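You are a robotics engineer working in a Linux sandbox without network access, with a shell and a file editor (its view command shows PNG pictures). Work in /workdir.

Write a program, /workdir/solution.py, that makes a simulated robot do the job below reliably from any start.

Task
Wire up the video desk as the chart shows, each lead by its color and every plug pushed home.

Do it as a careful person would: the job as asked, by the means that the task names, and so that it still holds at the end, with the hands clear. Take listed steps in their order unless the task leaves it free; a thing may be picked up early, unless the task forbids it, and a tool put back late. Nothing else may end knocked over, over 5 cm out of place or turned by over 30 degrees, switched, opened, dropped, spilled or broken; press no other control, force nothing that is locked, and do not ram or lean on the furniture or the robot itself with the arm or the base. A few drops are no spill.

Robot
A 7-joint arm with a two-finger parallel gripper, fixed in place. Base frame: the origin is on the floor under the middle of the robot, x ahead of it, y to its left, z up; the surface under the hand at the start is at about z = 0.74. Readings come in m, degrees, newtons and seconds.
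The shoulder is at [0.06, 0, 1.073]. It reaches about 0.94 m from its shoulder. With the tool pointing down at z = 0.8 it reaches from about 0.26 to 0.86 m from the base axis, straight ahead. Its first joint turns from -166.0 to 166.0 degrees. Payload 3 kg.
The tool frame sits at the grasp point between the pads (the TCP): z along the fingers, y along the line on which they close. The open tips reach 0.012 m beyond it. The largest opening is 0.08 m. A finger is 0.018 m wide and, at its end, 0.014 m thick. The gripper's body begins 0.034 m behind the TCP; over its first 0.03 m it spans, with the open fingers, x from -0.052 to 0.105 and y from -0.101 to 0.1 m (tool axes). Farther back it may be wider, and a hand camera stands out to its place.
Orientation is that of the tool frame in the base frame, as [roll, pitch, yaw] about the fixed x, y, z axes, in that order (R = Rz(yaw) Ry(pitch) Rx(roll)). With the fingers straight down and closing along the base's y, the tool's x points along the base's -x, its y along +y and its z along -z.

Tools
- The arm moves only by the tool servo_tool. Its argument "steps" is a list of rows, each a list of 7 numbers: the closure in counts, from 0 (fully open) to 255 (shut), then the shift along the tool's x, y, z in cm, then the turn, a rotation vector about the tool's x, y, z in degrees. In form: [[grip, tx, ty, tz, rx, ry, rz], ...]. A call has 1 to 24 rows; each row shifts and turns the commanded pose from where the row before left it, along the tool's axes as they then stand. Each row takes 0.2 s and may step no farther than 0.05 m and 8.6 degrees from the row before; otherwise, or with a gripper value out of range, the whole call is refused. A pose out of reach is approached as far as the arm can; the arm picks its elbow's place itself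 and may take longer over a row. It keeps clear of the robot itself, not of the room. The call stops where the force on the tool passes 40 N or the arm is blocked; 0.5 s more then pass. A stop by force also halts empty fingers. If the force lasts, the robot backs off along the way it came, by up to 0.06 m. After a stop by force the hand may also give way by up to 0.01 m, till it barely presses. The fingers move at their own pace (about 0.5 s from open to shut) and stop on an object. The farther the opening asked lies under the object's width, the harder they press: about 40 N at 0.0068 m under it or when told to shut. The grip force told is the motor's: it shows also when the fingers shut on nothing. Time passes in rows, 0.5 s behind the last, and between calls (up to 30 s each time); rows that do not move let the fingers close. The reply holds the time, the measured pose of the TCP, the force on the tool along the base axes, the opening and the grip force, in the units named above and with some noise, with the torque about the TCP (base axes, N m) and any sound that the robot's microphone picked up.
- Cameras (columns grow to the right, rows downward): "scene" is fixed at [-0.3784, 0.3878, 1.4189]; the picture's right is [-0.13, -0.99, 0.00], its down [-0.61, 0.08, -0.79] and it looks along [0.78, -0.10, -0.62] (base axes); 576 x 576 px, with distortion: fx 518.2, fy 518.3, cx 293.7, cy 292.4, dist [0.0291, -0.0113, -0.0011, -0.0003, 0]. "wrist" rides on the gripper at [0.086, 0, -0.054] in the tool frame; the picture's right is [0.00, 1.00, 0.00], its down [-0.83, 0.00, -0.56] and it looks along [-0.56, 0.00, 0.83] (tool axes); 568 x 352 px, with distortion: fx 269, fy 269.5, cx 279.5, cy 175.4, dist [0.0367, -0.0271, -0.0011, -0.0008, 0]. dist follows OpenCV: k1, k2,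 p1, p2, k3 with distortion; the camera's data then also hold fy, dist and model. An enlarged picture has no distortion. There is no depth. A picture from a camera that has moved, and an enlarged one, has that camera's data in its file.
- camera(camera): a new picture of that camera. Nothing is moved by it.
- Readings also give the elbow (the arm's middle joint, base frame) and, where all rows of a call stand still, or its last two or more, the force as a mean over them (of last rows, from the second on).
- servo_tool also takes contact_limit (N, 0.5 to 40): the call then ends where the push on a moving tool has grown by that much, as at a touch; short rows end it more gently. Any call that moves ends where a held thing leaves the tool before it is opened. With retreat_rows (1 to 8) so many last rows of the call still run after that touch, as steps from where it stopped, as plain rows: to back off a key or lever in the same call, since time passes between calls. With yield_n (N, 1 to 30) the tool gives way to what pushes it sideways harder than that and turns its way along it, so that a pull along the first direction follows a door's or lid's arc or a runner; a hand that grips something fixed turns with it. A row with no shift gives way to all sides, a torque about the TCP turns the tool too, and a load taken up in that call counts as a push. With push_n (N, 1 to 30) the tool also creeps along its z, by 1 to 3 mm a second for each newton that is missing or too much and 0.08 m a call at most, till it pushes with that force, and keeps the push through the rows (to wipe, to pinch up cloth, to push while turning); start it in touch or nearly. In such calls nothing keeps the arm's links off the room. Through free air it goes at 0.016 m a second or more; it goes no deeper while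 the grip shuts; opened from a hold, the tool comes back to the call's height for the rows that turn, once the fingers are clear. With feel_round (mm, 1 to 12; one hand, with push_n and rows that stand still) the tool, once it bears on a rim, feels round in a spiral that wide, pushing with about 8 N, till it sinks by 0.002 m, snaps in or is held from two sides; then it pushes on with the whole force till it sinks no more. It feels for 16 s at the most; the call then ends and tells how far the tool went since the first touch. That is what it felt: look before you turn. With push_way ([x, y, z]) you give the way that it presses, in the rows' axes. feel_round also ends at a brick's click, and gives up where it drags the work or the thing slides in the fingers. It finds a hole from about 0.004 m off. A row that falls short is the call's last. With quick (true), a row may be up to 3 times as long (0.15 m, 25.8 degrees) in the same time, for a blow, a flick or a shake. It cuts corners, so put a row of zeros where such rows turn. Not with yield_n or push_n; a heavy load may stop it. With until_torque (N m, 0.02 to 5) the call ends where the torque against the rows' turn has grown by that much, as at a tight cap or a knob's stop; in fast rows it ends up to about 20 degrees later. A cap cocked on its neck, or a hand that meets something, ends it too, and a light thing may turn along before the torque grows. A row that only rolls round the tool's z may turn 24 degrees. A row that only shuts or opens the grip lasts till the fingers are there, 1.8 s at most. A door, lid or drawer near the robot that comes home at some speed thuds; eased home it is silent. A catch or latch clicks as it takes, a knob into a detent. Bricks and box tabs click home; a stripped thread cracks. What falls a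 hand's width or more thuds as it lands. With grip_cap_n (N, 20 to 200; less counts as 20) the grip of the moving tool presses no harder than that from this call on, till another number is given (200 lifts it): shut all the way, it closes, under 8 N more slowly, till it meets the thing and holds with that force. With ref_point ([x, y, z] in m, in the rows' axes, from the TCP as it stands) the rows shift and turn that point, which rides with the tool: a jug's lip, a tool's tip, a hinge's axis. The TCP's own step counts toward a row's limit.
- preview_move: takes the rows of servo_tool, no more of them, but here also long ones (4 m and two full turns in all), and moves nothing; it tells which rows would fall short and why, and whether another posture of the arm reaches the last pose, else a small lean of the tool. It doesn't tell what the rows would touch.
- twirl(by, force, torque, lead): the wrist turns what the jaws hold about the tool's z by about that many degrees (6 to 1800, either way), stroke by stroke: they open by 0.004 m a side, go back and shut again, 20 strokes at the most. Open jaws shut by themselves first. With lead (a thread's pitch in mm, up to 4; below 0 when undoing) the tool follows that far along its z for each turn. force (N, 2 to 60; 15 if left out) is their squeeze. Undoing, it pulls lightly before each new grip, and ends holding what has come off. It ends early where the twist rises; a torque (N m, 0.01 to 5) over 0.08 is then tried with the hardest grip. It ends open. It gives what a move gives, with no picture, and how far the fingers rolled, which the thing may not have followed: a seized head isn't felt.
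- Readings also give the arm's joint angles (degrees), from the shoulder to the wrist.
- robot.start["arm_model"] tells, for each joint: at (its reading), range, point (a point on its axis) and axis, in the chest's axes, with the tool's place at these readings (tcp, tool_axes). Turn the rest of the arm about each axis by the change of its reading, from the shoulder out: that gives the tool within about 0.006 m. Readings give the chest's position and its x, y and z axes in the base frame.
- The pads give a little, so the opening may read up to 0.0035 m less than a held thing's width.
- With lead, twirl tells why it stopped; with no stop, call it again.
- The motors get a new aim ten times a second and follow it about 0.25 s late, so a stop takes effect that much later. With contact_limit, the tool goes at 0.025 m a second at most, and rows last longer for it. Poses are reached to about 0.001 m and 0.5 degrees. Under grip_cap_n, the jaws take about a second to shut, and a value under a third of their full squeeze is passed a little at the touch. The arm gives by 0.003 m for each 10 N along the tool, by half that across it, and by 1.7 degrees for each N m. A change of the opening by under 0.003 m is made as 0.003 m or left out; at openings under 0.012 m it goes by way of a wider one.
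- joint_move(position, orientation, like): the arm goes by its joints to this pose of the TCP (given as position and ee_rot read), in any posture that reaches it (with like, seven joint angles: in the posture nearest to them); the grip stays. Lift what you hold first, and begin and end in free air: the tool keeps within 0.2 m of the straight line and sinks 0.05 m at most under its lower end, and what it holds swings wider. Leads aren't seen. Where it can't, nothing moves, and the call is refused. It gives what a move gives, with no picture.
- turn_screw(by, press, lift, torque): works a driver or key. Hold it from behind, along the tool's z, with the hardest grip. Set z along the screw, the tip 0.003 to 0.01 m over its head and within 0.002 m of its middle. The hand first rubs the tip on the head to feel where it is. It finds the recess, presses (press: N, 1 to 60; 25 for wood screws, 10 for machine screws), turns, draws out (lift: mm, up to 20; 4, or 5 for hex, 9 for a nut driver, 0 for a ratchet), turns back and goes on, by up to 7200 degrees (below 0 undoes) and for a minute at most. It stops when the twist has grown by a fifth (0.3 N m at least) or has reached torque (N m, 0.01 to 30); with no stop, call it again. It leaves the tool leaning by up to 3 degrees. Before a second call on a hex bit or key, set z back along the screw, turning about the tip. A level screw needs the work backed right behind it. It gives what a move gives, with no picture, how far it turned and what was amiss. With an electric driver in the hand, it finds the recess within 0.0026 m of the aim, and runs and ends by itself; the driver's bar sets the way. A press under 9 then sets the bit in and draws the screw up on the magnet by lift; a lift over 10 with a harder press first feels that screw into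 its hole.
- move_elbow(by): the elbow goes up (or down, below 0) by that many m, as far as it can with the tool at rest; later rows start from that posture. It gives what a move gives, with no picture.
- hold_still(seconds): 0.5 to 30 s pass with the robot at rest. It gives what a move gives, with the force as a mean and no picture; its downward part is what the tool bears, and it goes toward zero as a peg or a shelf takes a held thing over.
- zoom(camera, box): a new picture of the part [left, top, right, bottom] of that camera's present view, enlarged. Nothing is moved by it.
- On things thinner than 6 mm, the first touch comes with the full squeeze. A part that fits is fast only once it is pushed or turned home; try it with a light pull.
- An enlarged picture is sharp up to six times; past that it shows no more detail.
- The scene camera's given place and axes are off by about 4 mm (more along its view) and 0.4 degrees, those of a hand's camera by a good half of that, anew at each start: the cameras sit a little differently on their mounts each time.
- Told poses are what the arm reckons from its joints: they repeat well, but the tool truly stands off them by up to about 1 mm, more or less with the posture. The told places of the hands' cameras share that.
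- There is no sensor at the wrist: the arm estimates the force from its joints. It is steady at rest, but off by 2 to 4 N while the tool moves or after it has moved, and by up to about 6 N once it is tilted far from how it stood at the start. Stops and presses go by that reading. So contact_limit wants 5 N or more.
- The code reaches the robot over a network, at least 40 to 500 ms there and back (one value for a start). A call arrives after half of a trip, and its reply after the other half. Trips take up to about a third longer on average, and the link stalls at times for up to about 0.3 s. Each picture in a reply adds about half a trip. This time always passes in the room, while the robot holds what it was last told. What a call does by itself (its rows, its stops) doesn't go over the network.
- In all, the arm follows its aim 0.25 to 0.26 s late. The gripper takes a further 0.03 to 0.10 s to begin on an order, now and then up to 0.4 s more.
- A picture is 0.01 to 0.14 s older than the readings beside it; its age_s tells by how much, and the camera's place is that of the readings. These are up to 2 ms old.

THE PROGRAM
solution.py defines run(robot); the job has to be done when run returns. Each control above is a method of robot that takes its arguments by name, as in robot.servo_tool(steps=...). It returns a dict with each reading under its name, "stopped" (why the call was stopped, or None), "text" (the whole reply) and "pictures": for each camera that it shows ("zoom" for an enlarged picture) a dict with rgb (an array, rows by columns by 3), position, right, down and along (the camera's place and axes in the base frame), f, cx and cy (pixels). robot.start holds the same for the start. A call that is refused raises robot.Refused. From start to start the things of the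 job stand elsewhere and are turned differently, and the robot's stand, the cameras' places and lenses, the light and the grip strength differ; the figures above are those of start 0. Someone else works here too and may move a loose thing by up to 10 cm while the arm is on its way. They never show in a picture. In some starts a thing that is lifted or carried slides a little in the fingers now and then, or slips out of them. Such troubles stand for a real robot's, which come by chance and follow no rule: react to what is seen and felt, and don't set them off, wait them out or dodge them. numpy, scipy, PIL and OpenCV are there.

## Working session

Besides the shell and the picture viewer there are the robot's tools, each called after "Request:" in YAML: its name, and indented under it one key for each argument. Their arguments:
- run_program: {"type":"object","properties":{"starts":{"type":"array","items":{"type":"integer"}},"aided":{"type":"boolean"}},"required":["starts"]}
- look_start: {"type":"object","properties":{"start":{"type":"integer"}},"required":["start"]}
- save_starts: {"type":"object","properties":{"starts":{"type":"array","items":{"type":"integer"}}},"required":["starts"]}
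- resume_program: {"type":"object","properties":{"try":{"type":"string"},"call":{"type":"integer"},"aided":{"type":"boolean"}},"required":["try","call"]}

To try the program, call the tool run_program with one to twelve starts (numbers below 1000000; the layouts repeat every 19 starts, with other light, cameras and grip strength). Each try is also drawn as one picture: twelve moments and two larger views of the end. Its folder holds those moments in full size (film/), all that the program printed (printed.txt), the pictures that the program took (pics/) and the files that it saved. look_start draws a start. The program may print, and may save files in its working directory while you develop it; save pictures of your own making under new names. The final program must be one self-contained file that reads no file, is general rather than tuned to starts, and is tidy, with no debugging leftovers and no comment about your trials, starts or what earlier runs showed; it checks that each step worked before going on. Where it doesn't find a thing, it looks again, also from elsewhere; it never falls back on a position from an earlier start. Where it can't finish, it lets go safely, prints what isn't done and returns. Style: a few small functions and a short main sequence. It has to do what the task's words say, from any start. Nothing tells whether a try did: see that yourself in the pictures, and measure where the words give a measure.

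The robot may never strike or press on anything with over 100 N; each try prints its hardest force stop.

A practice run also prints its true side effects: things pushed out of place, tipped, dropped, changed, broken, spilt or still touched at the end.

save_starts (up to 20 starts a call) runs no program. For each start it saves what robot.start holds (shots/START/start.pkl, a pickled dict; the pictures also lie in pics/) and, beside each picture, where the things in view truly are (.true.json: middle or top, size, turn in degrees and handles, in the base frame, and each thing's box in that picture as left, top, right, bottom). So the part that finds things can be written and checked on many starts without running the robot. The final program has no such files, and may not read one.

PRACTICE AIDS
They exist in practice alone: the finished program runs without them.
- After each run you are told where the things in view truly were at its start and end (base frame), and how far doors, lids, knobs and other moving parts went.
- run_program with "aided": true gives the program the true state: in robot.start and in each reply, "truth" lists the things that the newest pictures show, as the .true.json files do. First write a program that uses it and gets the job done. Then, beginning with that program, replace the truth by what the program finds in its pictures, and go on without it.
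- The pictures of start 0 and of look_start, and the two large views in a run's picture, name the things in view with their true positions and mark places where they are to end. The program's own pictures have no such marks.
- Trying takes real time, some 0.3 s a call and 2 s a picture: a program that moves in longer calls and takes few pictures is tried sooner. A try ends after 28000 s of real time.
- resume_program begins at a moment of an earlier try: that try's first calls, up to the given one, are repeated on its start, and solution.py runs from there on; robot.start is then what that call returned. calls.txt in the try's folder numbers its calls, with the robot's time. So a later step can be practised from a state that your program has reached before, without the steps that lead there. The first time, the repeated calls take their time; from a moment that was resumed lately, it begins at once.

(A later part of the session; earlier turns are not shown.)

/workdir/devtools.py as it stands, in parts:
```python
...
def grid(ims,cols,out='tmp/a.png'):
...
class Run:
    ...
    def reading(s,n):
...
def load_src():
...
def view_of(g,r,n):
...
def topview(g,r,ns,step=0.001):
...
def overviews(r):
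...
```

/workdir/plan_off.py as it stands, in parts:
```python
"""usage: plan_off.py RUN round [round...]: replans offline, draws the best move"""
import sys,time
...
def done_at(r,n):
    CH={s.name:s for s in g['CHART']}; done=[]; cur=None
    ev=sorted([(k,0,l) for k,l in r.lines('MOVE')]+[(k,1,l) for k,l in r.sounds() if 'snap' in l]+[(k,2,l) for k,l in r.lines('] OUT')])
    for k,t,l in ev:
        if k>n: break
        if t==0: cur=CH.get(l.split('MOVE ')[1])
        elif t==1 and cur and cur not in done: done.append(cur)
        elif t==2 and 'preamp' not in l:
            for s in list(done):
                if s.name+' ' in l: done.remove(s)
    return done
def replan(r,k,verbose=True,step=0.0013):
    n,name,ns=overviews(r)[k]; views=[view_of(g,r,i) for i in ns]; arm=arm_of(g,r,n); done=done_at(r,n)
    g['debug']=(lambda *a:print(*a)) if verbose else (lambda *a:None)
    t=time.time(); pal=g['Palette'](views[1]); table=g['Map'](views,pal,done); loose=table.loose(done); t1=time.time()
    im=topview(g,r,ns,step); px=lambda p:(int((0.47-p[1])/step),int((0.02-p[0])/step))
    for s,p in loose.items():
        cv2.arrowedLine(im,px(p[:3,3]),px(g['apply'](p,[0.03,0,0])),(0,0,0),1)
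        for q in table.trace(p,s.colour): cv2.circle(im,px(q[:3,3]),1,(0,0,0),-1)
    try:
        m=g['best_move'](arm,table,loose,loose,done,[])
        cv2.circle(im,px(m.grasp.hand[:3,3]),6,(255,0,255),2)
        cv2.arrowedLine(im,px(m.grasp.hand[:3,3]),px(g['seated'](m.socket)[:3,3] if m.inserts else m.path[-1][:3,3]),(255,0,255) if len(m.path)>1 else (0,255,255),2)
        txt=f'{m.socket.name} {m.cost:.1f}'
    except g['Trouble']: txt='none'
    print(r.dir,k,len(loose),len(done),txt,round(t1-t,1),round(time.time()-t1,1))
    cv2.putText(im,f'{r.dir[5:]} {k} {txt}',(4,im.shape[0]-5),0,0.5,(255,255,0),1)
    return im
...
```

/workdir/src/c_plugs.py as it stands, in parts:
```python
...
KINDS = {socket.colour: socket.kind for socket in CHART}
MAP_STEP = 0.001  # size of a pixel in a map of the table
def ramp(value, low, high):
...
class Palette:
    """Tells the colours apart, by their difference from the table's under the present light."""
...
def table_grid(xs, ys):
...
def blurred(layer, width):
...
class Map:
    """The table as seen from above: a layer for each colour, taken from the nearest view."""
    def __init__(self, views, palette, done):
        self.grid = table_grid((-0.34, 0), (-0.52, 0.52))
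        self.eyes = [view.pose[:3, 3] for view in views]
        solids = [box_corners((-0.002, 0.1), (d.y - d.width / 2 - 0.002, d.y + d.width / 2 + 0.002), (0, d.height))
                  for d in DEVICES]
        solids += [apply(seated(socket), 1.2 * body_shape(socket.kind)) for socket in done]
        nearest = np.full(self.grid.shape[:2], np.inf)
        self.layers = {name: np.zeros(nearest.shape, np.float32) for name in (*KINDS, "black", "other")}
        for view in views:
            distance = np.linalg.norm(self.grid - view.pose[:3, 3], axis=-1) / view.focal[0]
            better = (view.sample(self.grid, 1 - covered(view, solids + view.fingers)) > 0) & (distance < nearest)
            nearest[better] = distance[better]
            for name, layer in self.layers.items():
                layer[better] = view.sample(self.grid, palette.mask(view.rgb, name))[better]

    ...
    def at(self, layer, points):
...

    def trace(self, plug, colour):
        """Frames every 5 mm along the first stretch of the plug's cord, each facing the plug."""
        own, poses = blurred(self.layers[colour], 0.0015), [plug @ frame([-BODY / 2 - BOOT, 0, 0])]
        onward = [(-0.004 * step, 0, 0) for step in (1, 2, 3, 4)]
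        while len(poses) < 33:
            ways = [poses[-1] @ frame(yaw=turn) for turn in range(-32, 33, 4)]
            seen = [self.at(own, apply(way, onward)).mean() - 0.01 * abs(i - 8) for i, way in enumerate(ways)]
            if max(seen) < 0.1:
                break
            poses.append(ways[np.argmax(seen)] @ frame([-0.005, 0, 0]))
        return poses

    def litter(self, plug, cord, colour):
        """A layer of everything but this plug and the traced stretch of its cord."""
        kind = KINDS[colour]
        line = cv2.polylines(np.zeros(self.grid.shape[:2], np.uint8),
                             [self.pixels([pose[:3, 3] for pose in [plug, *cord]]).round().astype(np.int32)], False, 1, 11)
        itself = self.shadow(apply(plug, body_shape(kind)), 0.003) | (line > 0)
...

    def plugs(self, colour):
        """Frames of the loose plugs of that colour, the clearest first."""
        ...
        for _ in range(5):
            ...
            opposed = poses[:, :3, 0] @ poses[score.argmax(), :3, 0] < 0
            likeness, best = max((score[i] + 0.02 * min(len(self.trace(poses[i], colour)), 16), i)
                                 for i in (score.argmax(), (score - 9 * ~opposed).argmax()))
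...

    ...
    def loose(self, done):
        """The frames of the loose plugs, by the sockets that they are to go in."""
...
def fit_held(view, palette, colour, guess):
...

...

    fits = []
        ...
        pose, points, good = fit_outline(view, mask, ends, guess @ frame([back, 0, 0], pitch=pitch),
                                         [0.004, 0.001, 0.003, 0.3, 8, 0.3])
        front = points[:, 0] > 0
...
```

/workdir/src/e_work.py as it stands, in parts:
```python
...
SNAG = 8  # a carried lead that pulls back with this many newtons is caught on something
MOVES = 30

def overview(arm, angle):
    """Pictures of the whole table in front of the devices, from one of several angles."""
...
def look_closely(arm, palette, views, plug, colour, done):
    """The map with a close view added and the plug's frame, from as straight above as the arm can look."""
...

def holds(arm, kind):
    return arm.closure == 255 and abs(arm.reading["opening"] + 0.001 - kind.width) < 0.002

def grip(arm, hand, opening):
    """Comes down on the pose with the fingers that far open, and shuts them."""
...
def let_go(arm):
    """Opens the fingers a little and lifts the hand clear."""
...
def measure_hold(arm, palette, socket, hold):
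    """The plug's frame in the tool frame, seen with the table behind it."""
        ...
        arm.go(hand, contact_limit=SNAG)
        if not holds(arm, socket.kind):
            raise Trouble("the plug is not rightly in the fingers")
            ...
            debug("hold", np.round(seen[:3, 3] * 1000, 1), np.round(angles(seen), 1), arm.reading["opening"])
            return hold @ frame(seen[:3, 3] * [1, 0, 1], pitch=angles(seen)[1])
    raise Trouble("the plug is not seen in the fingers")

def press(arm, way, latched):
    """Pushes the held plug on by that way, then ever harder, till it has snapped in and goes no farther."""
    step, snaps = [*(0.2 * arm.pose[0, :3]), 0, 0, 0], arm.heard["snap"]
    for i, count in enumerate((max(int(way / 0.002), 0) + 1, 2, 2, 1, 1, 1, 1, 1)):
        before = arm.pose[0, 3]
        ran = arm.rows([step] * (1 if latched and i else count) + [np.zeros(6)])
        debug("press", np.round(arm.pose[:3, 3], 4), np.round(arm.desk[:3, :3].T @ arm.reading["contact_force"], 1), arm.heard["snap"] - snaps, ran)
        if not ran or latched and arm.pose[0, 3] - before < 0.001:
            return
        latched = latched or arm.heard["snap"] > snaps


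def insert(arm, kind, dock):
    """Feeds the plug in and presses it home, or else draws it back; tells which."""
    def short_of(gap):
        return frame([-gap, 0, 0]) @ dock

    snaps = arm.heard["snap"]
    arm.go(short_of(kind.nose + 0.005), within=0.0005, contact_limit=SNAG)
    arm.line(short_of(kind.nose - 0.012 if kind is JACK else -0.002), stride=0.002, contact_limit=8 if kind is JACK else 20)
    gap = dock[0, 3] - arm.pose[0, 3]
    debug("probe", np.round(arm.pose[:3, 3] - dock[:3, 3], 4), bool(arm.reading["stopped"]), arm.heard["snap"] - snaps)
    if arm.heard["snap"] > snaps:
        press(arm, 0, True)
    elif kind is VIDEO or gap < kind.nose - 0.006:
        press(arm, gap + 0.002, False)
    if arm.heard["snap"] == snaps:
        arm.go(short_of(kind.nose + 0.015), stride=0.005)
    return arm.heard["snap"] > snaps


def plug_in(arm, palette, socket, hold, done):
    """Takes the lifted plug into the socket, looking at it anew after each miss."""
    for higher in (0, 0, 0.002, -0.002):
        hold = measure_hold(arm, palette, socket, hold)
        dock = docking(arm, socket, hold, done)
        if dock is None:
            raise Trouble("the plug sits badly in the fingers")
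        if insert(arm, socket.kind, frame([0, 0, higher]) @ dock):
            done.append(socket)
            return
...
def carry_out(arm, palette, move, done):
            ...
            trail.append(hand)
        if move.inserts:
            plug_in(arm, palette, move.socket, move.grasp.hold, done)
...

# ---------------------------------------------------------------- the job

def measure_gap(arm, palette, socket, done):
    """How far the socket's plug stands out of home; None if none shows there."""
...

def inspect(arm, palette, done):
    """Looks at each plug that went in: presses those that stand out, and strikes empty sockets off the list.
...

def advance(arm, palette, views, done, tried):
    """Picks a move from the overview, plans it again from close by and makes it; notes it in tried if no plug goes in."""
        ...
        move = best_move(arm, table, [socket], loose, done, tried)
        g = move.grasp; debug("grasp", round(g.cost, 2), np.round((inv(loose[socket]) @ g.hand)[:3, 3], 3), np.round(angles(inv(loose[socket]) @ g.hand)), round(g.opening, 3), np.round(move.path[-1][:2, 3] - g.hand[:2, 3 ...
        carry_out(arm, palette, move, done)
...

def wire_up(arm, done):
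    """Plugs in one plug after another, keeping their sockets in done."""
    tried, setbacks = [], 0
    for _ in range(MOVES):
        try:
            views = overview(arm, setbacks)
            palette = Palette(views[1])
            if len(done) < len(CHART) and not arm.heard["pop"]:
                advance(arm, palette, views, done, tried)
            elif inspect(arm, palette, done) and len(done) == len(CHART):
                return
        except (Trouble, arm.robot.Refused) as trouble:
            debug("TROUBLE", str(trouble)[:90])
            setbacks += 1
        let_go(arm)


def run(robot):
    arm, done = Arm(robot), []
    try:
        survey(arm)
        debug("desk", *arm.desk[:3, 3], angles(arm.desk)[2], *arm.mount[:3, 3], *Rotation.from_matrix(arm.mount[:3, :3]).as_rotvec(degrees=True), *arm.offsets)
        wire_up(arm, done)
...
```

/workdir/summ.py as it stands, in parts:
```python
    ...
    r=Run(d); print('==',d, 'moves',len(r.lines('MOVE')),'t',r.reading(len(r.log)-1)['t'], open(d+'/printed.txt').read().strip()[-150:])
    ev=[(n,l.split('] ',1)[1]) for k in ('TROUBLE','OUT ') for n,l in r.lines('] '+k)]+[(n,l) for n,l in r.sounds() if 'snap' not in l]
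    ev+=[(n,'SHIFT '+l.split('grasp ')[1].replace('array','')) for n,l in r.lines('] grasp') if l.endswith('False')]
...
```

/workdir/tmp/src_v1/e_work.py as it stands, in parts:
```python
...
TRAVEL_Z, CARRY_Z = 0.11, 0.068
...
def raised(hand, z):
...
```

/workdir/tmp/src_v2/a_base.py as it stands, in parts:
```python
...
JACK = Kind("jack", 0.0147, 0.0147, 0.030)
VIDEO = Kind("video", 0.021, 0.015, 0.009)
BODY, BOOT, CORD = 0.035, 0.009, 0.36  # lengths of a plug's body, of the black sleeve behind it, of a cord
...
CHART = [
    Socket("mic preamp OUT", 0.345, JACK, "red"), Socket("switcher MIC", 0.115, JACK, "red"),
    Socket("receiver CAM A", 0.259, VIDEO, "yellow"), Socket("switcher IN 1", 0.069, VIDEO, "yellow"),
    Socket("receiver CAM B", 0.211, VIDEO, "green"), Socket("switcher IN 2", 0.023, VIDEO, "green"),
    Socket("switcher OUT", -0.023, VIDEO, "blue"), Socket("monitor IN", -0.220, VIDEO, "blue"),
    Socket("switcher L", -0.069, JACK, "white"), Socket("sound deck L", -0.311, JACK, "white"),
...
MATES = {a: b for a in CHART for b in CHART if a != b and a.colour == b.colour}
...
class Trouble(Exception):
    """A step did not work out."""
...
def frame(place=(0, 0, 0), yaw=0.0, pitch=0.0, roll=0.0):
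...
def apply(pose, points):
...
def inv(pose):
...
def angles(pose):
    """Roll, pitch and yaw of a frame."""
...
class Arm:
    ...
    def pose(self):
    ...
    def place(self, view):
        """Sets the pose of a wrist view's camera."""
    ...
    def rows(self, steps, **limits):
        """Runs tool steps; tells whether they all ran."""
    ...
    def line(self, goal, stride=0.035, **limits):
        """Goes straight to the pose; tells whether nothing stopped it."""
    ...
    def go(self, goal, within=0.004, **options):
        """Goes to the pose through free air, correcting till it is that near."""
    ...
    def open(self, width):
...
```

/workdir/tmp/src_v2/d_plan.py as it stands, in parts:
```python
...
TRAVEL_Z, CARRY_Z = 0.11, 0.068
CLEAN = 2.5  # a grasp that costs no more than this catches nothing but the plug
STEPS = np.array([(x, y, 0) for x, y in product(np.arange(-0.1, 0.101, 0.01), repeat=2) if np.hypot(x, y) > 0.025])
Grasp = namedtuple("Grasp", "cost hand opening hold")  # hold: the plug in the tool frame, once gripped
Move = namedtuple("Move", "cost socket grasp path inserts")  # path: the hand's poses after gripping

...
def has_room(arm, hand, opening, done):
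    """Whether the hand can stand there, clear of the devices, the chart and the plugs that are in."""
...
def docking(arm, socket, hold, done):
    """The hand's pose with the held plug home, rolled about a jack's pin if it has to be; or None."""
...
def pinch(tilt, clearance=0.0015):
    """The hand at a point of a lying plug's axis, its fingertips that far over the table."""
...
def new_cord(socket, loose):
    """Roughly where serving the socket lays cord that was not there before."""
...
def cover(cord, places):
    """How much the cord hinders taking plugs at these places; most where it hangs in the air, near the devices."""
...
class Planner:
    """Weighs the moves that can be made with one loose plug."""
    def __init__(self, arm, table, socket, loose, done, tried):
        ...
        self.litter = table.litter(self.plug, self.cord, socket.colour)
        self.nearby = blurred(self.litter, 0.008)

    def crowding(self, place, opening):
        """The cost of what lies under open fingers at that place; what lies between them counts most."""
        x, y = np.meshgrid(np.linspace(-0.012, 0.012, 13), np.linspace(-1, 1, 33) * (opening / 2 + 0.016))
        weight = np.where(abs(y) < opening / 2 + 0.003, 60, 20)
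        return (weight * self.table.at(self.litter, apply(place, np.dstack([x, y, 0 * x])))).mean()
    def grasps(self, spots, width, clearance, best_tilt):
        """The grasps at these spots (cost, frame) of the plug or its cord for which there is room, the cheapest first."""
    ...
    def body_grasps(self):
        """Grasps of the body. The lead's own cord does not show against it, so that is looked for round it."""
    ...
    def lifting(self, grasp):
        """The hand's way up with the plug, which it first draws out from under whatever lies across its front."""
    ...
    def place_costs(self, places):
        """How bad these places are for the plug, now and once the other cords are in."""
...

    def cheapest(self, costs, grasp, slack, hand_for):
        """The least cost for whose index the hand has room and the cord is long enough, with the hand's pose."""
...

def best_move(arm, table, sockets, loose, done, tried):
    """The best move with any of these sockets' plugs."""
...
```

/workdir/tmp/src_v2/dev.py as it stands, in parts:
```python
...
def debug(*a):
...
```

```bash
cd /workdir && python3 - <<'EOF'
p='src/c_plugs.py'; s=open(p).read()
s=s.replace('''    def trace(self, plug, colour):
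        """Frames every 5 mm along the first stretch of the plug's cord, each facing the plug."""''','''    def trace(self, plug, colour, length=0.16):
        """Frames every 5 mm along that length of the plug's cord, each facing the plug."""''')
s=s.replace("while len(poses) < 33:","while 0.005 * len(poses) <= length:")
s=s.replace("0.02 * min(len(self.trace(poses[i], colour)), 16)","0.02 * len(self.trace(poses[i], colour, 0.075))")
s=s.replace('''    def litter(self, plug, cord, colour):''','''    def lying_over(self, plug, colour):
        """The colours of the leads that lie over the plug's cord."""
        cord = self.trace(plug, colour, CORD - 0.02)
        cord += [cord[-1] @ frame([-0.005 * step, 0, 0]) for step in (1, 2)]
        across = table_grid((-0.004, 0.0005), (-0.003, 0.0035))
        spots = np.hstack([apply(pose, across) for pose in cord[1:]])
        hidden = self.at(self.layers[colour], spots).max(0) < 0.6
        return {other for other in KINDS if (self.at(self.layers[other], spots[3]) > 0.6)[hidden].sum() > 1}

    def litter(self, plug, cord, colour):''')
s=s.replace("table_grid((-0.34, 0), (-0.52, 0.52))","table_grid((-0.34, 0), (-0.56, 0.56))")
open(p,'w').write(s)
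EOF
cat > tmp/t15.py <<'EOF'
import sys; sys.path.insert(0,'.')
from devtools import *
g=load_src(); np.set_printoptions(suppress=True,precision=3); globals().update({k:v for k,v in g.items() if not k.startswith('__') and k not in('debug','source')})
ims=[]; step=0.0012
for d in sorted(glob.glob('runs/01[56]*')):
    r=Run(d); n,name,ns=overviews(r)[0]; views=[view_of(g,r,i) for i in ns]; table=Map(views,Palette(views[1]),[]); loose=table.loose([])
    res={}
    for s,p in loose.items(): res.setdefault(s.colour,[]).append(''.join(sorted(c[0] for c in table.lying_over(p,s.colour)))+str(len(table.trace(p,s.colour,0.34))))
    print(d[5:],len(loose),' '.join(f'{k[0]}:{"/".join(v)}' for k,v in res.items()))
    im=topview(g,r,ns,step); cv2.putText(im,d[5:],(4,im.shape[0]-5),0,0.5,(255,255,0),1); ims.append(im[30:])
grid(ims[:8],2); grid(ims[8:],2,'tmp/b.png')
EOF
python3 tmp/t15.py
```

```text
015_start21 12 r:20/23 y:or28/or43 g:69/y69 b:69/69 w:28/o30 o:w69/w69
015_start25 12 r:27/18 y:69/69 g:36/30 b:69/69 w:69/69 o:69/69
015_start26 12 r:69/69 y:g69/g69 g:30/34 b:29/29 w:b69/b69 o:69/69
015_start27 12 r:69/69 y:13/14 g:69/69 b:w69/w69 w:32/29 o:24/24
015_start29 12 r:38/32 y:69/69 g:69/69 b:28/27 w:27/32 o:31/38
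015_start30 12 r:69/69 y:69/69 g:69/69 b:69/69 w:69/69 o:69/69
016_start23 12 r:69/69 y:69/69 g:31/28 b:32/28 w:69/69 o:69/69
016_start28 12 r:23/16 y:69/69 g:69/69 b:69/69 w:31/35 o:25/23
016_start31 12 r:25/35 y:69/69 g:69/69 b:69/69 w:69/69 o:69/69
016_start32 12 r:69/69 y:69/69 g:69/69 b:32/w37 w:69/69 o:69/69
016_start33 12 r:69/69 y:26/33 g:b69/b69 b:g69/g69 w:69/69 o:23/21
016_start34 12 r:69/69 y:24/21 g:y69/y69 b:w69/w69 w:29/31 o:31/29
016_start35 12 r:69/69 y:g69/g69 g:69/69 b:69/69 w:29/26 o:69/69
016_start36 12 r:31/31 y:69/69 g:34/36 b:26/34 w:o69/o69 o:69/69
016_start37 12 r:22/21 y:g22/23 g:69/69 b:69/69 w:69/69 o:28/18
```

View /workdir/tmp/a.png

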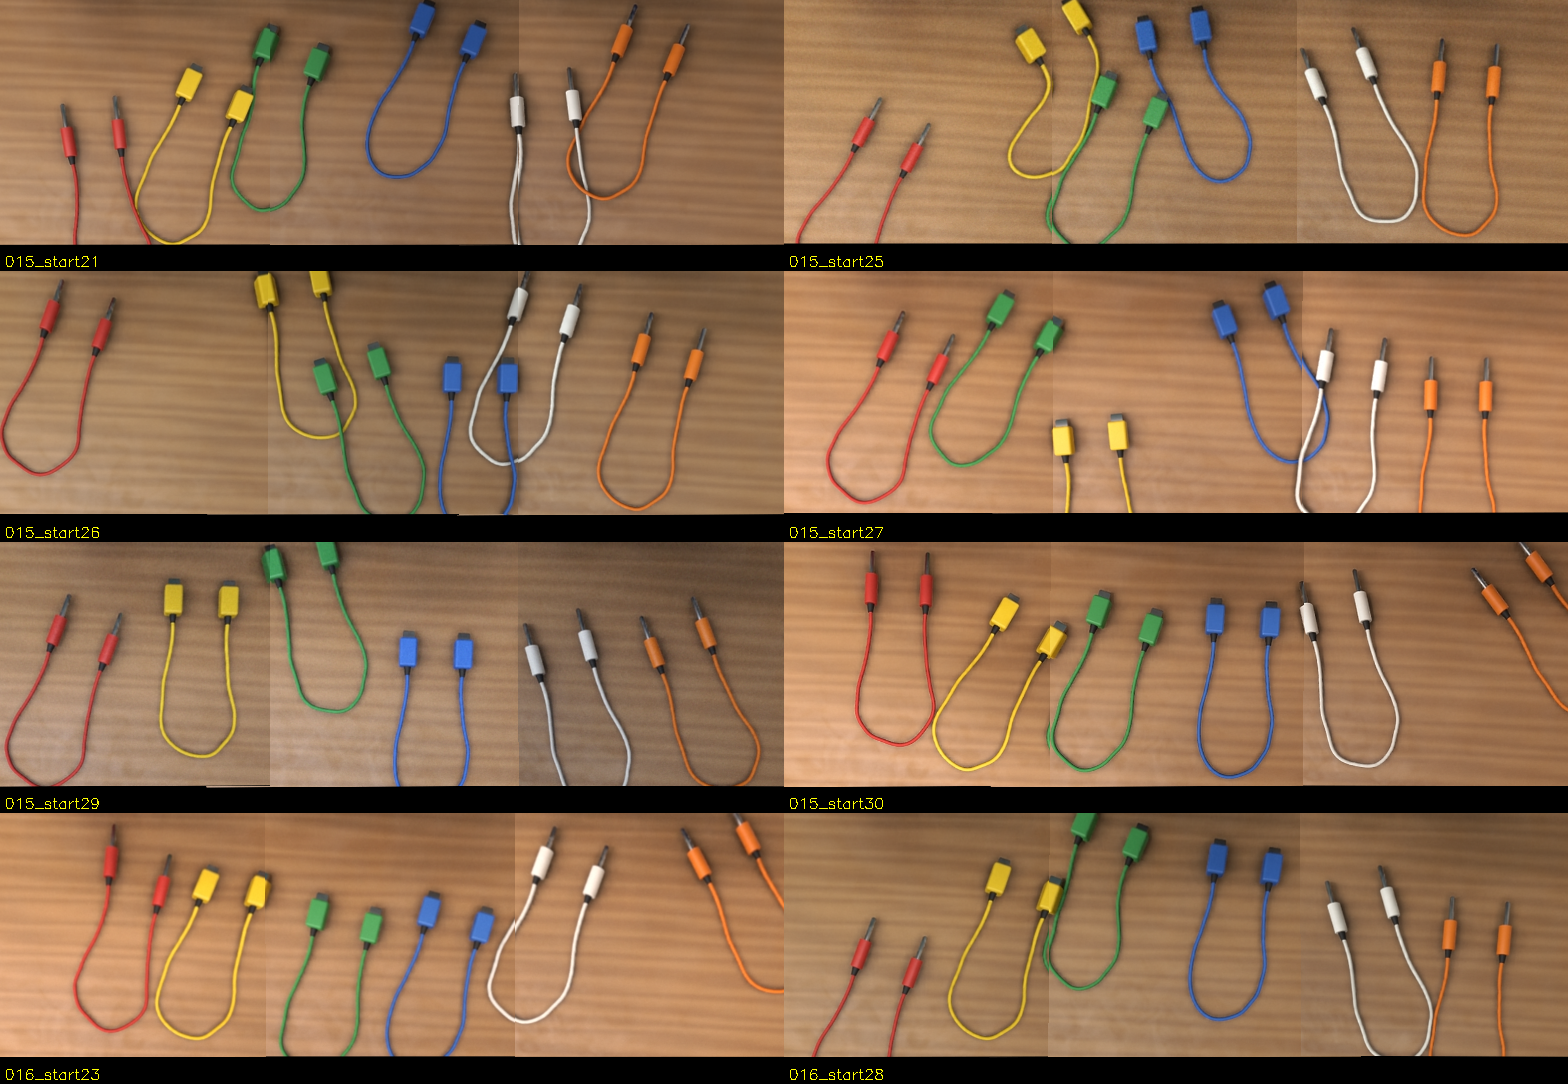

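```bash
cd /workdir && python3 - <<'EOF'
p='src/c_plugs.py'; s=open(p).read()
a=s.index('    def lying_over'); b=s.index('    def litter')
s=s[:a]+'''    def crossing(self, plug, colour, others):
        """How far from the plug its cord first runs under a lead of one of the other colours."""
        cord = self.trace(plug, colour, 0.25)
        cord += [cord[-1] @ frame([-0.005 * step, 0, 0]) for step in (1, 2)]
        spots = np.hstack([apply(pose, table_grid((0.004, 0.0085), (-0.003, 0.0035)))[:, ::-1] for pose in cord[1:]])
        hidden = self.at(self.layers[colour], spots).max(0) < 0.6
        under = np.flatnonzero(hidden & np.any([self.at(self.layers[other], spots[3]) > 0.6 for other in others], axis=0))
        return under[1] * MAP_STEP if len(under) > 1 else np.inf

'''+s[b:]
s=s.replace("table_grid((0.004, 0.0085), (-0.003, 0.0035)))[:, ::-1]","table_grid((0, 0.0045), (-0.003, 0.0035)))[:, ::-1]")
s=s.replace("[0.004, 0.001, 0.003, 0.3, 8, 0.3]","[0.004, 0.002, 0.003, 0.3, 8, 0.5]")
open(p,'w').write(s)

p='src/d_plan.py'; s=open(p).read()
s=s.replace('''Move = namedtuple("Move", "cost socket grasp path inserts")  # path: the hand's poses after gripping''',
'''Move = namedtuple("Move", "cost socket grasp path place")  # the hand's poses; the plug's new place, None if its socket''')
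s=s.replace('''        self.nearby = blurred(self.litter, 0.008)
''','''        self.nearby = blurred(self.litter, 0.008)
        others = {other.colour for other in loose} - {socket.colour}
        self.pinned = 8 * ramp(table.crossing(self.plug, socket.colour, others), 0.25, 0.05)  # the cost of lifting it
''')
s=s.replace('''        """The cost of what lies under open fingers at that place; what lies between them counts most."""''','''        """The cost of what lies under, between or close by open fingers at that place."""''')
s=s.replace("weight = np.where(abs(y) < opening / 2 + 0.003, 60, 20)","weight = np.where(abs(y) < opening / 2 + 0.013, 60, 20)")
a=s.index('    def cheapest'); b=s.index('def best_move')
s=s[:a]+'''    def cheapest(self, costs, places, grasp, slack, path_to):
        """The move to the cheapest place, by its index, for which the hand has room and the cord is long enough."""
        for i in takewhile(lambda i: costs[i] < np.inf, np.argsort(costs)[:60]):
            hand = path_to(i)
            taut = np.linalg.norm(hand[:3, 3] - apply(self.mate, [-BODY / 2 - BOOT, 0, 0])) > slack
            if not taut and hand[0, 3] > -0.3 and has_room(self.arm, hand, grasp.opening, self.done):
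                return [Move(grasp.cost + costs[i], self.socket, grasp, [hand], places[i])]
        return []

    def drags(self, grasp, costs, places, slack):
        """The move that drags the plug by the best of STEPS, given what these cost and where they take it."""
        swept = grasp.hand[:3, 3] + STEPS[:, None] * np.linspace(0.3, 1, 12)[:, None]
        return self.cheapest(costs + 20 * self.table.at(self.nearby, swept).max(1), places, grasp, slack,
                             lambda i: frame(STEPS[i] + [0, 0, 0.002]) @ grasp.hand)

    def shifts(self):
        """Ways to bring the plug to a better place: dragged by body, pin or sleeve, carried, or drawn by its cord."""
        lengths, heading, places = np.linalg.norm(STEPS, axis=1), angles(self.plug)[2], self.plug[:3, 3] + STEPS
        costs, ahead = self.place_costs(places), STEPS @ self.plug[:3, 0] / lengths
        ends = [(1.5, spot) for spot in self.cord[1:4]]
        ends += [(1.5, self.plug @ frame([BODY / 2 + 0.017, 0, 0]))] if self.kind is JACK else []
        for grasp in islice(self.grasps(ends, 0.007, 0.001, 6), 1):
            yield from self.drags(grasp, costs + 1 + ahead, places, 0.25)
        for grasp in islice(self.body_grasps(), 1):
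            yield from self.drags(grasp, costs + 0.5 * grasp.cost * (1 + ahead) + 0.015 * max(abs(heading) - 60, 0), places, 0.27)
            turned = heading - np.clip(heading - np.clip(heading, -30, 30), -90, 90)
            for move in self.cheapest(costs + 0.3 + self.pinned, places, grasp, 0.27,
                                      lambda i: frame(places[i], turned) @ inv(grasp.hold)):
                if grasp.cost < CLEAN:
                    yield move._replace(path=[*self.lifting(grasp), raised(move.path[0], CARRY_Z), *move.path])
        track = np.array([(self.plug @ frame([-back, 0, 0]))[:3, 3] for back in np.arange(0, 0.025, 0.005)]
                         + [spot[:3, 3] for spot in self.cord])
        costs = self.place_costs(track) + 9 * (np.arange(len(track)) < 5)
        for i, spot in list(enumerate(self.cord))[1:-1:3]:
            pull = spot[:3, 3] - self.plug[:3, 3]
            drawn = np.clip(STEPS @ pull / np.linalg.norm(pull) / 0.005, 0, len(track) - 1).astype(int)
            for grasp in islice(self.grasps([(1 + 0.03 * i, spot)], 0.007, 0.0005, 6), 1):
                yield from self.drags(grasp, costs[drawn] + 30 * (lengths - 0.005 * drawn), track[drawn], CORD - 0.03 - 0.005 * i)

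    def insertion(self):
        """The move that plugs it in, if it can be taken cleanly; or None."""
        for grasp in takewhile(lambda grasp: grasp.cost < CLEAN, self.body_grasps()):
            if grasp.hold[0, 0] < 0 and grasp.hold[0, 3] < 0.005 and docking(self.arm, self.socket, grasp.hold, self.done) is not None:
                return Move(grasp.cost + self.pinned, self.socket, grasp, self.lifting(grasp), None)
        return None


def best_move(arm, table, sockets, loose, done, tried):
    """The best move with any of these sockets' plugs.

    An insertion is charged for the loose plugs that its cord will cover. A shift is charged as
    the insertion that it makes way for, unless it frees a plug that cannot be taken at all.
    """
    planners = {socket: Planner(arm, table, socket, loose, done, tried) for socket in loose}
    cords = {socket: new_cord(socket, loose) for socket in loose}
    insertions = {socket: planner.insertion() for socket, planner in planners.items()}

    def charge(socket, shift=None):
        places = {other: plug[:3, 3] for other, plug in loose.items()} | ({shift.socket: shift.place} if shift else {})
        return (sum(cover(cords[socket], place) for other, place in places.items() if other != socket)
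                + (insertions[socket].cost if insertions[socket] else 4 + planners[socket].pinned))

    moves = [insertions[socket]._replace(cost=charge(socket)) for socket in sockets if insertions[socket]]
    for socket in sockets:
        hindered = [other for other in loose if other != socket and cover(cords[other], loose[socket][:3, 3]) > 1]
        for shift in planners[socket].shifts() if hindered or not insertions[socket] else ():
            then = [charge(other, shift) for other in hindered if charge(other, shift) < charge(other) - 1]
            then += [] if insertions[socket] else [2]
            moves += [shift._replace(cost=1.8 + 0.6 * shift.cost + min(then))] if then else []
    for m in moves: debug("  option", m.socket.name, np.round(loose[m.socket][:2, 3], 3), round(angles(loose[m.socket])[2]), round(m.grasp.cost, 2), round(planners[m.socket].pinned, 1), m.place is None or np.round(m.path[-1][:2, 3] - m.grasp.hand[:2, 3], 2), len(m.path), round(m.cost, 2))
    if not moves:
        debug("MOVE none")
        raise Trouble("no plug can be taken")
    return min(moves, key=lambda move: move.cost + 0.5 * sum(other.socket == move.socket for other in tried)
               - 0.5 * (MATES[move.socket] in done))
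'''
open(p,'w').write(s)

p='src/e_work.py'; s=open(p).read()
s=s.replace("len(move.path), move.inserts)","len(move.path), move.place is None)").replace("if move.inserts:","if move.place is None:")
s=s.replace("MOVES = 30","MOVES = 60")
s=s.replace("return hold @ frame(seen[:3, 3] * [1, 0, 1], pitch=angles(seen)[1])","return hold @ frame(seen[:3, 3], pitch=angles(seen)[1])")
open(p,'w').write(s)
p='plan_off.py'; s=open(p).read()
s=s.replace("if m.inserts else","if m.place is None else").replace("'preamp' not in l","True")
open(p,'w').write(s)
EOF
python3 plan_off.py 016_start33 0 1 3 4 5 6 11 13 15 24
```

```text
runs/016_start33 0 12 0 mic preamp OUT 0.0 2.0 2.7
runs/016_start33 1 11 1 switcher MIC 2.6 1.8 2.8
runs/016_start33 3 11 1 receiver CAM A 1.4 2.0 2.7
runs/016_start33 4 10 2 sound deck R 2.5 2.0 2.4
runs/016_start33 5 9 3 switcher R 5.8 2.0 2.5
runs/016_start33 6 9 3 sound deck L 5.3 1.9 2.5
runs/016_start33 11 6 6 switcher L 4.8 1.8 1.9
runs/016_start33 13 6 6 sound deck L 5.5 2.0 1.7
runs/016_start33 15 6 6 sound deck L 5.8 1.9 1.7
runs/016_start33 24 5 7 switcher L 6.0 2.0 1.3
```

View /workdir/tmp/a.png

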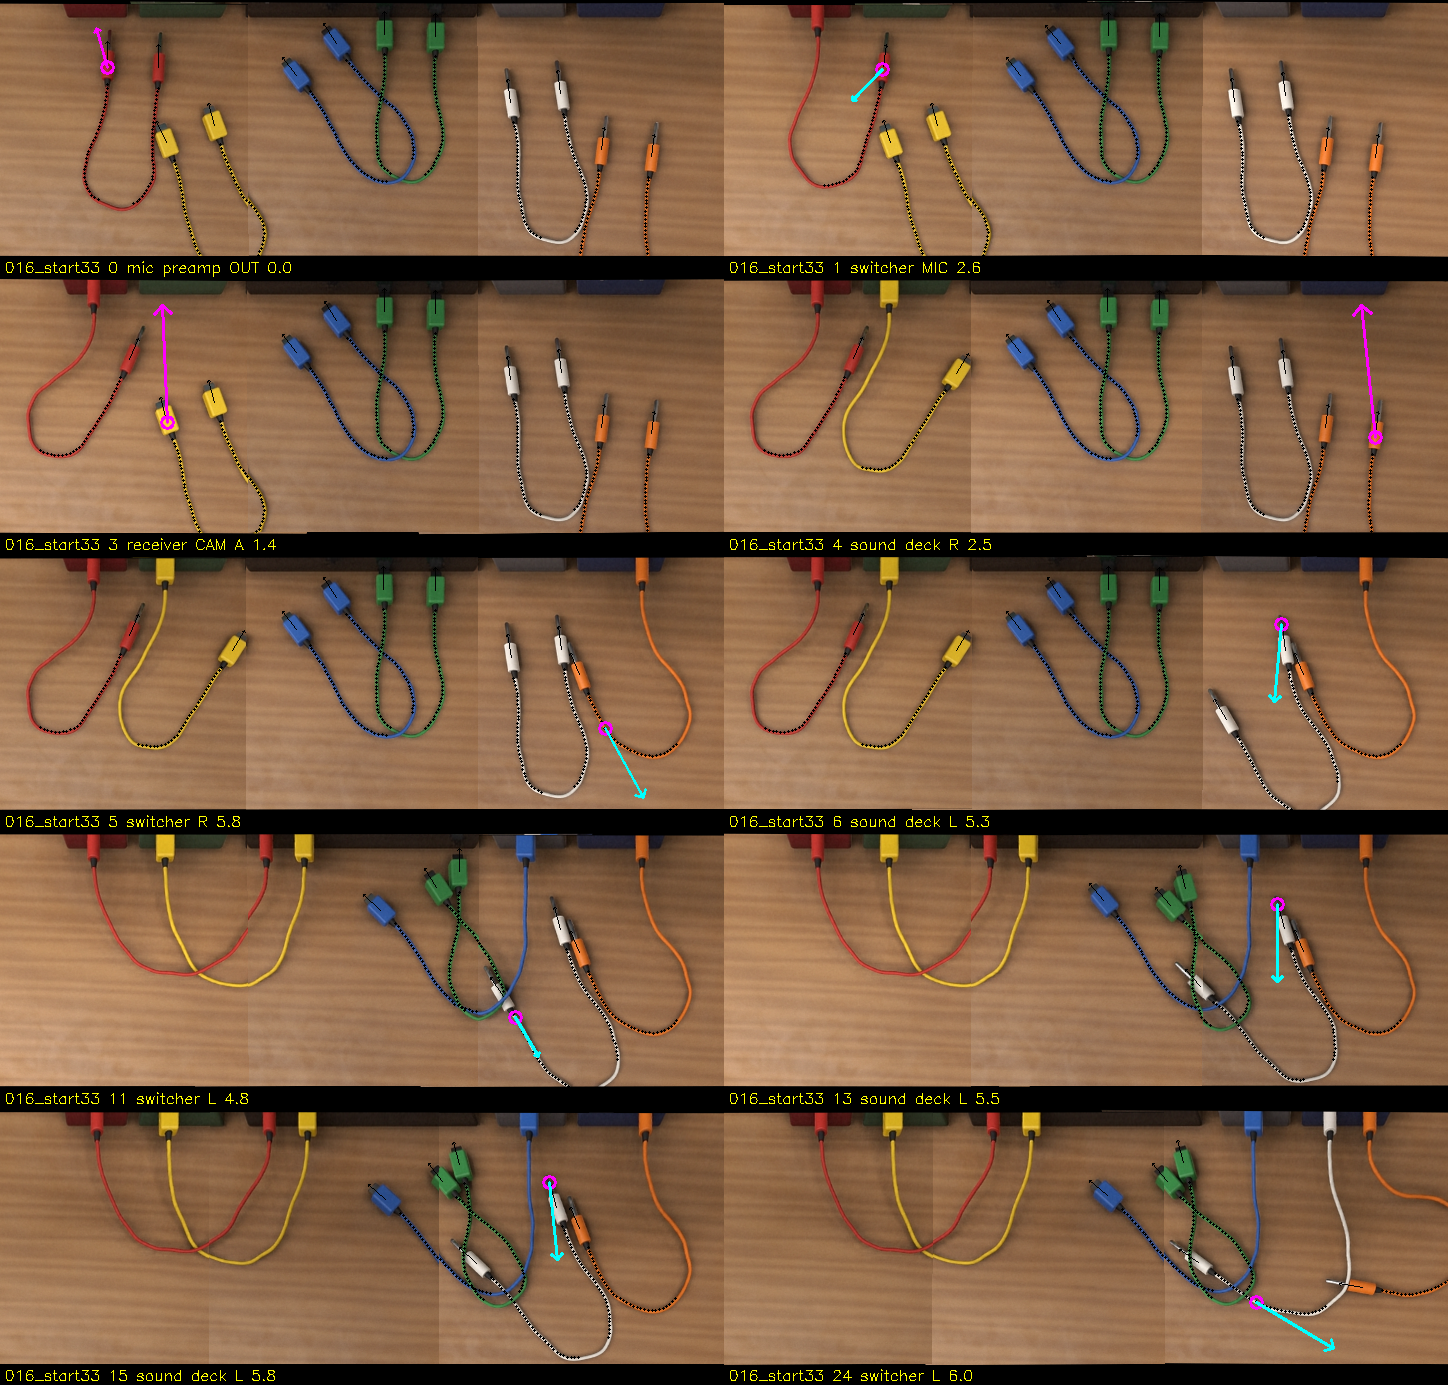

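```bash
cd /workdir && python3 - <<'EOF'
p='src/e_work.py'; s=open(p).read()
a=s.index('def press('); b=s.index('# ---------------------------------------------------------------- the job')
s=s[:a]+'''def press(arm, way, latched):
    """Pushes the held plug on by that way, then ever harder, till it has snapped in and goes no farther."""
    step, snaps = [*(0.2 * arm.pose[0, :3]), 0, 0, 0], arm.heard["snap"]
    for count in [max(int(way / 0.002), 0) + 1] + [1] * 11:
        before = arm.pose[0, 3]
        ran = arm.rows([step] * count + [np.zeros(6)])
        debug("press", np.round(arm.pose[:3, 3], 4), np.round(arm.desk[:3, :3].T @ arm.reading["contact_force"], 1), arm.heard["snap"] - snaps, ran)
        bottomed = latched and arm.pose[0, 3] - before < 0.001
        latched = latched or arm.heard["snap"] > snaps
        firm = latched and -arm.desk[:3, 0] @ arm.reading["contact_force"] > FIRM
        if not ran or bottomed or firm or arm.pose[0, 3] > -0.012:
            return


def insert(arm, kind, dock):
    """Feeds the plug in, feeling for the hole if it has to, and presses; tells whether it snapped home."""
    def short_of(gap):
        return frame([-gap, 0, 0]) @ dock

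    def entered():
        return dock[0, 3] - arm.pose[0, 3] < kind.nose - 0.004

    snaps = arm.heard["snap"]
    arm.go(short_of(kind.nose + 0.005), within=0.0005, contact_limit=SNAG)
    arm.line(short_of(kind.nose - 0.012 if kind is JACK else -0.002), stride=0.002, contact_limit=8 if kind is JACK else 20)
    debug("probe", np.round(arm.pose[:3, 3] - dock[:3, 3], 4), bool(arm.reading["stopped"]), arm.heard["snap"] - snaps)
    if not entered():
        arm.rows([np.zeros(6)] * 3, push_n=9, feel_round=3, push_way=arm.pose[0, :3].tolist())
        debug("felt", np.round(arm.pose[:3, 3] - dock[:3, 3], 4), arm.reading["stopped"])
    if arm.heard["snap"] > snaps:
        press(arm, 0, True)
    elif entered():
        press(arm, dock[0, 3] - arm.pose[0, 3] + 0.002, False)
    return arm.heard["snap"] > snaps


def plug_in(arm, palette, socket, hold, done):
    """Takes the lifted plug into the socket, looking at it anew after each miss."""
    for higher in (0, 0, 0.002, -0.002):
        hold = measure_hold(arm, palette, socket, hold)
        dock = docking(arm, socket, hold, done)
        if dock is None:
            raise Trouble("the plug sits badly in the fingers")
        if insert(arm, socket.kind, frame([0, 0, higher]) @ dock):
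            done.append(socket)
            return
        if arm.pose[0, 3] > min(dock[0, 3] + 0.003, -0.012):
            done.append(socket)
            raise Trouble("the fingers slid along the plug")
        arm.go(frame([-socket.kind.nose - 0.015, 0, 0]) @ dock, stride=0.005)
    raise Trouble("the plug does not go in")


def topple(arm, done):
    """Lets a plug that stood on edge fall flat, by tilting it past its balance first."""
    lifted = raised(arm.pose, 0.06)
    for roll in np.random.default_rng().permutation([42, -42]):
        if has_room(arm, lifted @ frame(roll=roll), 0.04, done):
            arm.go(lifted, contact_limit=SNAG)
            arm.go(lifted @ frame(roll=roll), contact_limit=SNAG)
            arm.open(0.04)
            arm.go(raised(lifted, TRAVEL_Z))
            return True
    return False


def carry_out(arm, palette, move, done):
    """Grips the plug and makes the move; if that fails, brings the plug back the way it came."""
    grip(arm, move.grasp.hand, move.grasp.opening)
    if move.socket.kind is VIDEO and holds(arm, VIDEO.height) and topple(arm, done):
        return
    if len(move.path) > 1 and not holds(arm, move.socket.kind.width):
        raise Trouble("the fingers did not close on the plug alone")
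    trail = [arm.pose]
    try:
        arm.go(frame([0, 0, 0.002]) @ arm.pose)
        for hand in move.path:
            arm.go(hand, contact_limit=SNAG)
            trail.append(hand)
        if move.place is None:
            plug_in(arm, palette, move.socket, move.grasp.hold, done)
    except Trouble:
        for hand in reversed(trail) if arm.reading["opening"] > 0.001 and move.socket not in done else ():
            arm.line(hand, contact_limit=SNAG)
        raise


'''+s[b:]
s=s.replace('''def holds(arm, kind):
    return arm.closure == 255 and abs(arm.reading["opening"] + 0.001 - kind.width) < 0.002''','''def holds(arm, width):
    return arm.closure == 255 and abs(arm.reading["opening"] + 0.001 - width) < 0.002''')
s=s.replace("if not holds(arm, socket.kind):","if not holds(arm, socket.kind.width):")
s=s.replace("MOVES = 60","FIRM = 30  # newtons that are enough for a plug that has snapped in\nMOVES, SETBACKS = 70, 20  # the most that are borne before giving up")
a=s.index('def inspect('); b=s.index('def advance(')
s=s[:a]+'''def push_home(arm, socket, gap, done):
    """Takes the plug in the socket by its sleeve, so that the fingers bear on its back, and presses."""
    dock = docking(arm, socket, inv(frame([-BODY / 2 - 0.011, 0, 0]) @ pinch(6)), set(done) - {socket})
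    if dock is not None:
        grip(arm, frame([-gap, 0, 0]) @ dock, 0.026)
        press(arm, gap + 0.008, gap < 0.002)
        let_go(arm)


def inspect(arm, palette, done, pushes):
    """Looks at each plug that went in: presses those that stand out, and strikes empty sockets off the list.

    Tells whether all was in order.
    """
    debug("MOVE inspect")
    in_order = True
    for socket in sorted(done, key=lambda socket: socket.y * arm.pose[1, 3], reverse=True):
        arm.open(0.08)
        gap = measure_gap(arm, palette, socket, done)
        if gap is None:
            debug("OUT", socket.name, gap)
            in_order = False
            done.remove(socket)
        elif gap > (0.001 if pushes[socket] else 0.0005):
            debug("PROUD", socket.name, gap)
            in_order = False
            pushes[socket] += 1
            push_home(arm, socket, gap, done)
    return in_order


'''+s[b:]
a=s.index('def wire_up('); b=s.index('def run(')
s=s[:a]+'''def wire_up(arm, done):
    """Plugs in one plug after another, keeping their sockets in done; checks them after any mishap and at the end."""
    tried, pushes, setbacks, mishap = [], Counter(), 0, False
    for _ in range(MOVES):
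        checking = arm.heard.pop("pop", 0) or mishap or len(done) == len(CHART)
        try:
            views, mishap = overview(arm, setbacks), False
            palette = Palette(views[1])
            if not checking:
                advance(arm, palette, views, done, tried)
            elif inspect(arm, palette, done, pushes) and len(done) == len(CHART):
                return
        except (Trouble, arm.robot.Refused) as trouble:
            debug("TROUBLE", str(trouble)[:90])
            setbacks, mishap = setbacks + 1, not checking
            if setbacks > SETBACKS:
                raise
        let_go(arm)
    raise Trouble("gave up after too many moves")


'''+s[b:]
open(p,'w').write(s)
p='summ.py'; s=open(p).read()
s=s.replace("('TROUBLE','OUT ')","('TROUBLE','OUT ','PROUD','felt')")
open(p,'w').write(s)
EOF
grep -n "MOVE\|closed" runs/016_start34/debug.txt | head -8 | cut -c1-100; python3 tmp/t12.py 016_start34 40 56 | cut -c1-100
```

```text
24:[35 41.5] MOVE mic preamp OUT
28:[42 57.8] closed 0.0135 [-1.2, -0.5, 1.2] [ 0.0008 -0.0003  0.0001]
54:[64 89.4] MOVE switcher OUT
59:[71 106.0] closed 0.0201 [-1.2, -0.1, 1.5] [-0.0003  0.0001 -0.0002]
83:[92 137.4] MOVE switcher IN 1
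88:[100 153.8] closed 0.0201 [-1.7, -1.6, 0.3] [-0.      0.0003 -0.0003]
110:[121 187.8] MOVE switcher IN 2
115:[128 203.9] closed 0.0201 [-1.3, -0.4, 0.5] [0.0002 0.0007 0.0003]
40 3 None [-0.1187  0.3364  0.045 ] [-179.8   14.1 -154.4] [-2.  -0.7 -0.1] [-0.06 -0.02  0.02] 0.02
41 7 8 [-0.1183  0.3354  0.0154] [-179.8   14.2 -154.4] [-1.1  0.6  1.9] [-0.15  0.09 -0.02] 0.027 
42 1 None [-0.1178  0.3352  0.0154] [ 179.9   14.1 -154.4] [-1.2  0.5  1.2] [-0.25  0.03 -0.05] 0.01
43 2 None [-0.1178  0.3352  0.0166] [ 179.9   14.1 -154.4] [-1.4 -0.   0.9] [-0.16  0.05  0.02] 0.01
44 2 8 [-0.1319  0.3298  0.0217] [ 179.8    9.6 -154.2] [-0.5  0.9  0. ] [-0.2  -0.04 -0.08] 0.0135 
45 3 8 [-0.1311  0.3288  0.0682] [-179.8    9.4 -154.5] [-1.3 -0.1 -1. ] [-0.07 -0.03 -0.17] 0.0135 
46 6 8 [-0.1148  0.3456  0.068 ] [ 179.9  -12.2 -179.8] [-2.  -0.4  0.2] [ 0.05 -0.29 -0.05] 0.0135 
47 zoom
48 5 8 [-0.0556  0.344   0.0439] [-179.9   14.7 -180. ] [-1.7  0.1  0.2] [-0.04 -0.03 -0.17] 0.0135 
49 2 8 [-0.0556  0.3455  0.0428] [-179.9   14.7 -180. ] [-1.  -0.4 -0.1] [ 0.04 -0.1  -0.03] 0.0135 
50 2 8 [-0.0555  0.3455  0.0428] [-179.9   14.7 -180. ] [-0.9 -0.5 -0.1] [ 0.04 -0.06 -0.04] 0.0135 
51 10 8 [-0.0401  0.3446  0.0432] [ 179.7   14.3 -180. ] [-4.5  1.1 -0.1] [-0.24 -0.06  0.02] 0.0135
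52 12 None [-0.0218  0.3448  0.0436] [179.8  14.1 179.9] [-15.3   1.7   3.9] [-0.3  -0.18 -0.08] 0.0
53 2 None [-0.0205  0.3448  0.0434] [179.9  13.9 180. ] [-16.8   1.2   4.4] [-0.23 -0.19 -0.16] 0.01
54 2 None [-0.0205  0.3448  0.0434] [179.9  13.9 180. ] [-21.2   0.7   5.6] [-0.25 -0.19 -0.17] 0.01
55 1 None [-0.0204  0.3448  0.0434] [179.9  13.9 180. ] [-2.5  1.6  0.8] [-0.24 -0.23 -0.15] 0.0237 
```

```bash
cd /workdir && cat > tmp/body.py <<'EOF'

def test(arm, robot):
    done = [CHART[0]]
    let_go(arm)
    views = overview(arm, 0); palette = Palette(views[1]); pushes = Counter()
    print(inspect(arm, palette, done, pushes), inspect(arm, palette, done, pushes), done)
    # put a video plug on edge
    for attempt in range(4):
        views = overview(arm, 0); table = Map(views, palette, done); loose = table.loose(done); s = CHART[6]
        table, loose[s] = look_closely(arm, palette, views, loose[s], s.colour, done)
        g = next(Planner(arm, table, s, loose, done, []).body_grasps())
        grip(arm, g.hand, g.opening)
        print("opening", arm.reading["opening"], g.cost)
        if holds(arm, VIDEO.height):
            print("topple", topple(arm, done))
        else:
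            up = raised(arm.pose, 0.125); arm.go(up); arm.go(up @ frame(roll=80)); arm.open(0.05); arm.go(raised(up, 0.16))
        print([t for t in arm.robot.camera(camera="scene")["truth"] if t["name"] == "blue video plug"])
EOF
python3 mkres.py 016_start34 51 tmp/body.py
```

```text
(no output)
```

Request:
resume_program:
  try: "016_start34"
  call: 51
  aided: true

```text
start 34: the program crashed; ended at 209 s after 89 calls; force stops 3, the hardest at 60 N; side effects: vd blue lead a is still touched; picture: runs/018_start34/film.png
truly, at the start (base frame, m): red lead middle [0.244, 0.447, 0.743]; red jack plug middle [0.295, 0.538, 0.747], turned -19.0 degrees; red jack plug middle [0.357, 0.516, 0.747], turned -19.0 degrees; yellow lead middle [0.266, 0.303, 0.744]; yellow video plug middle [0.338, 0.398, 0.748], turned -54.0 degrees; yellow video plug middle [0.376, 0.343, 0.747], turned -53.0 degrees; green lead middle [0.323, 0.402, 0.743]; green video plug middle [0.421, 0.468, 0.747], turned -72.0 degrees; green video plug middle [0.441, 0.405, 0.747], turned -72.0 degrees; blue lead middle [0.541, 0.217, 0.743]; blue video plug middle [0.584, 0.327, 0.747], turned -37.0 degrees; blue video plug middle [0.636, 0.287, 0.747], turned -37.0 degrees; white lead middle [0.522, 0.099, 0.744]; white jack plug middle [0.57, 0.218, 0.748], turned -37.0 degrees; white jack plug middle [0.623, 0.178, 0.747], turned -37.0 degrees; orange lead middle [0.662, -0.044, 0.743]
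truly, at the end (base frame, m): red lead middle [0.25, 0.539, 0.75]; red jack plug middle [0.354, 0.601, 0.776], turned -45.0 degrees; red jack plug middle [0.361, 0.511, 0.748], turned -49.0 degrees; yellow lead middle [0.266, 0.303, 0.744]; green lead middle [0.323, 0.402, 0.743]; blue lead middle [0.551, 0.248, 0.779]; blue video plug middle [0.617, 0.318, 0.876], turned -90.0 degrees; blue video plug middle [0.649, 0.285, 0.747], turned -41.0 degrees; white jack plug middle [0.568, 0.219, 0.748], turned -40.0 degrees; white jack plug middle [0.623, 0.178, 0.747], turned -37.0 degrees; orange lead middle [0.662, -0.044, 0.743]; orange jack plug middle [0.743, 0.056, 0.747], turned -54.0 degrees; orange jack plug middle [0.782, 0.002, 0.747], turned -54.0 degrees; wiring chart middle [0.771, 0.588, 0.918], turned -48.0 degrees
False False [Socket(name='mic preamp OUT', y=0.345, kind=Kind(name='jack', width=0.0147, height=0.0147, nose=0.03), colour='red')]
opening 0.0201 0.0
[{'name': 'blue video plug', 'centre': [0.615, 0.323, 0.747], 'size': [0.021, 0.015, 0.053], 'yaw': -50.0, 'tilt': 90, 'foot_top_z': [0.74, 0.755]}, {'name': 'blue video plug', 'centre': [0.641, 0.286, 0.747], 'size': [0.021, 0.015, 0.053], 'yaw': -39.0, 'tilt': 90, 'foot_top_z': [0.74, 0.755]}]
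opening 0.0201 0.6703234172973235
[{'name': 'blue video plug', 'centre': [0.618, 0.323, 0.747], 'size': [0.021, 0.015, 0.053], 'yaw': -55.0, 'tilt': 90, 'foot_top_z': [0.74, 0.755]}, {'name': 'blue video plug', 'centre': [0.649, 0.287, 0.747], 'size': [0.021, 0.015, 0.053], 'yaw': -46.0, 'tilt': 90, 'foot_top_z': [0.74, 0.755]}]
opening 0.0201 0.6399999928474427
Traceback (most recent call last):
  File "solution.py", line 1185, in run
    _run(_Spy(robot))
    ~~~~^^^^^^^^^^^^^
  File "solution.py", line 1160, in run
    test(arm, robot)
    ~~~~^^^^^^^^^^^^
  File "solution.py", line 1151, in test
    up = raised(arm.pose, 0.125); arm.go(up); arm.go(up @ frame(roll=80)); arm.open(0.05); arm.go(raised(up, 0.16))
                                              ~~~~~~^^^^^^^^^^^^^^^^^^^^^
  File "solution.py", line 195, in go
    raise Trouble("the arm was stopped: " + self.reading["stopped"])
<run_path>.Trouble: the arm was stopped: stopped in row 12: the force on the tool passed its limit at 60 N (the readings are from after the stop); the commanded pose is now the measured one
```

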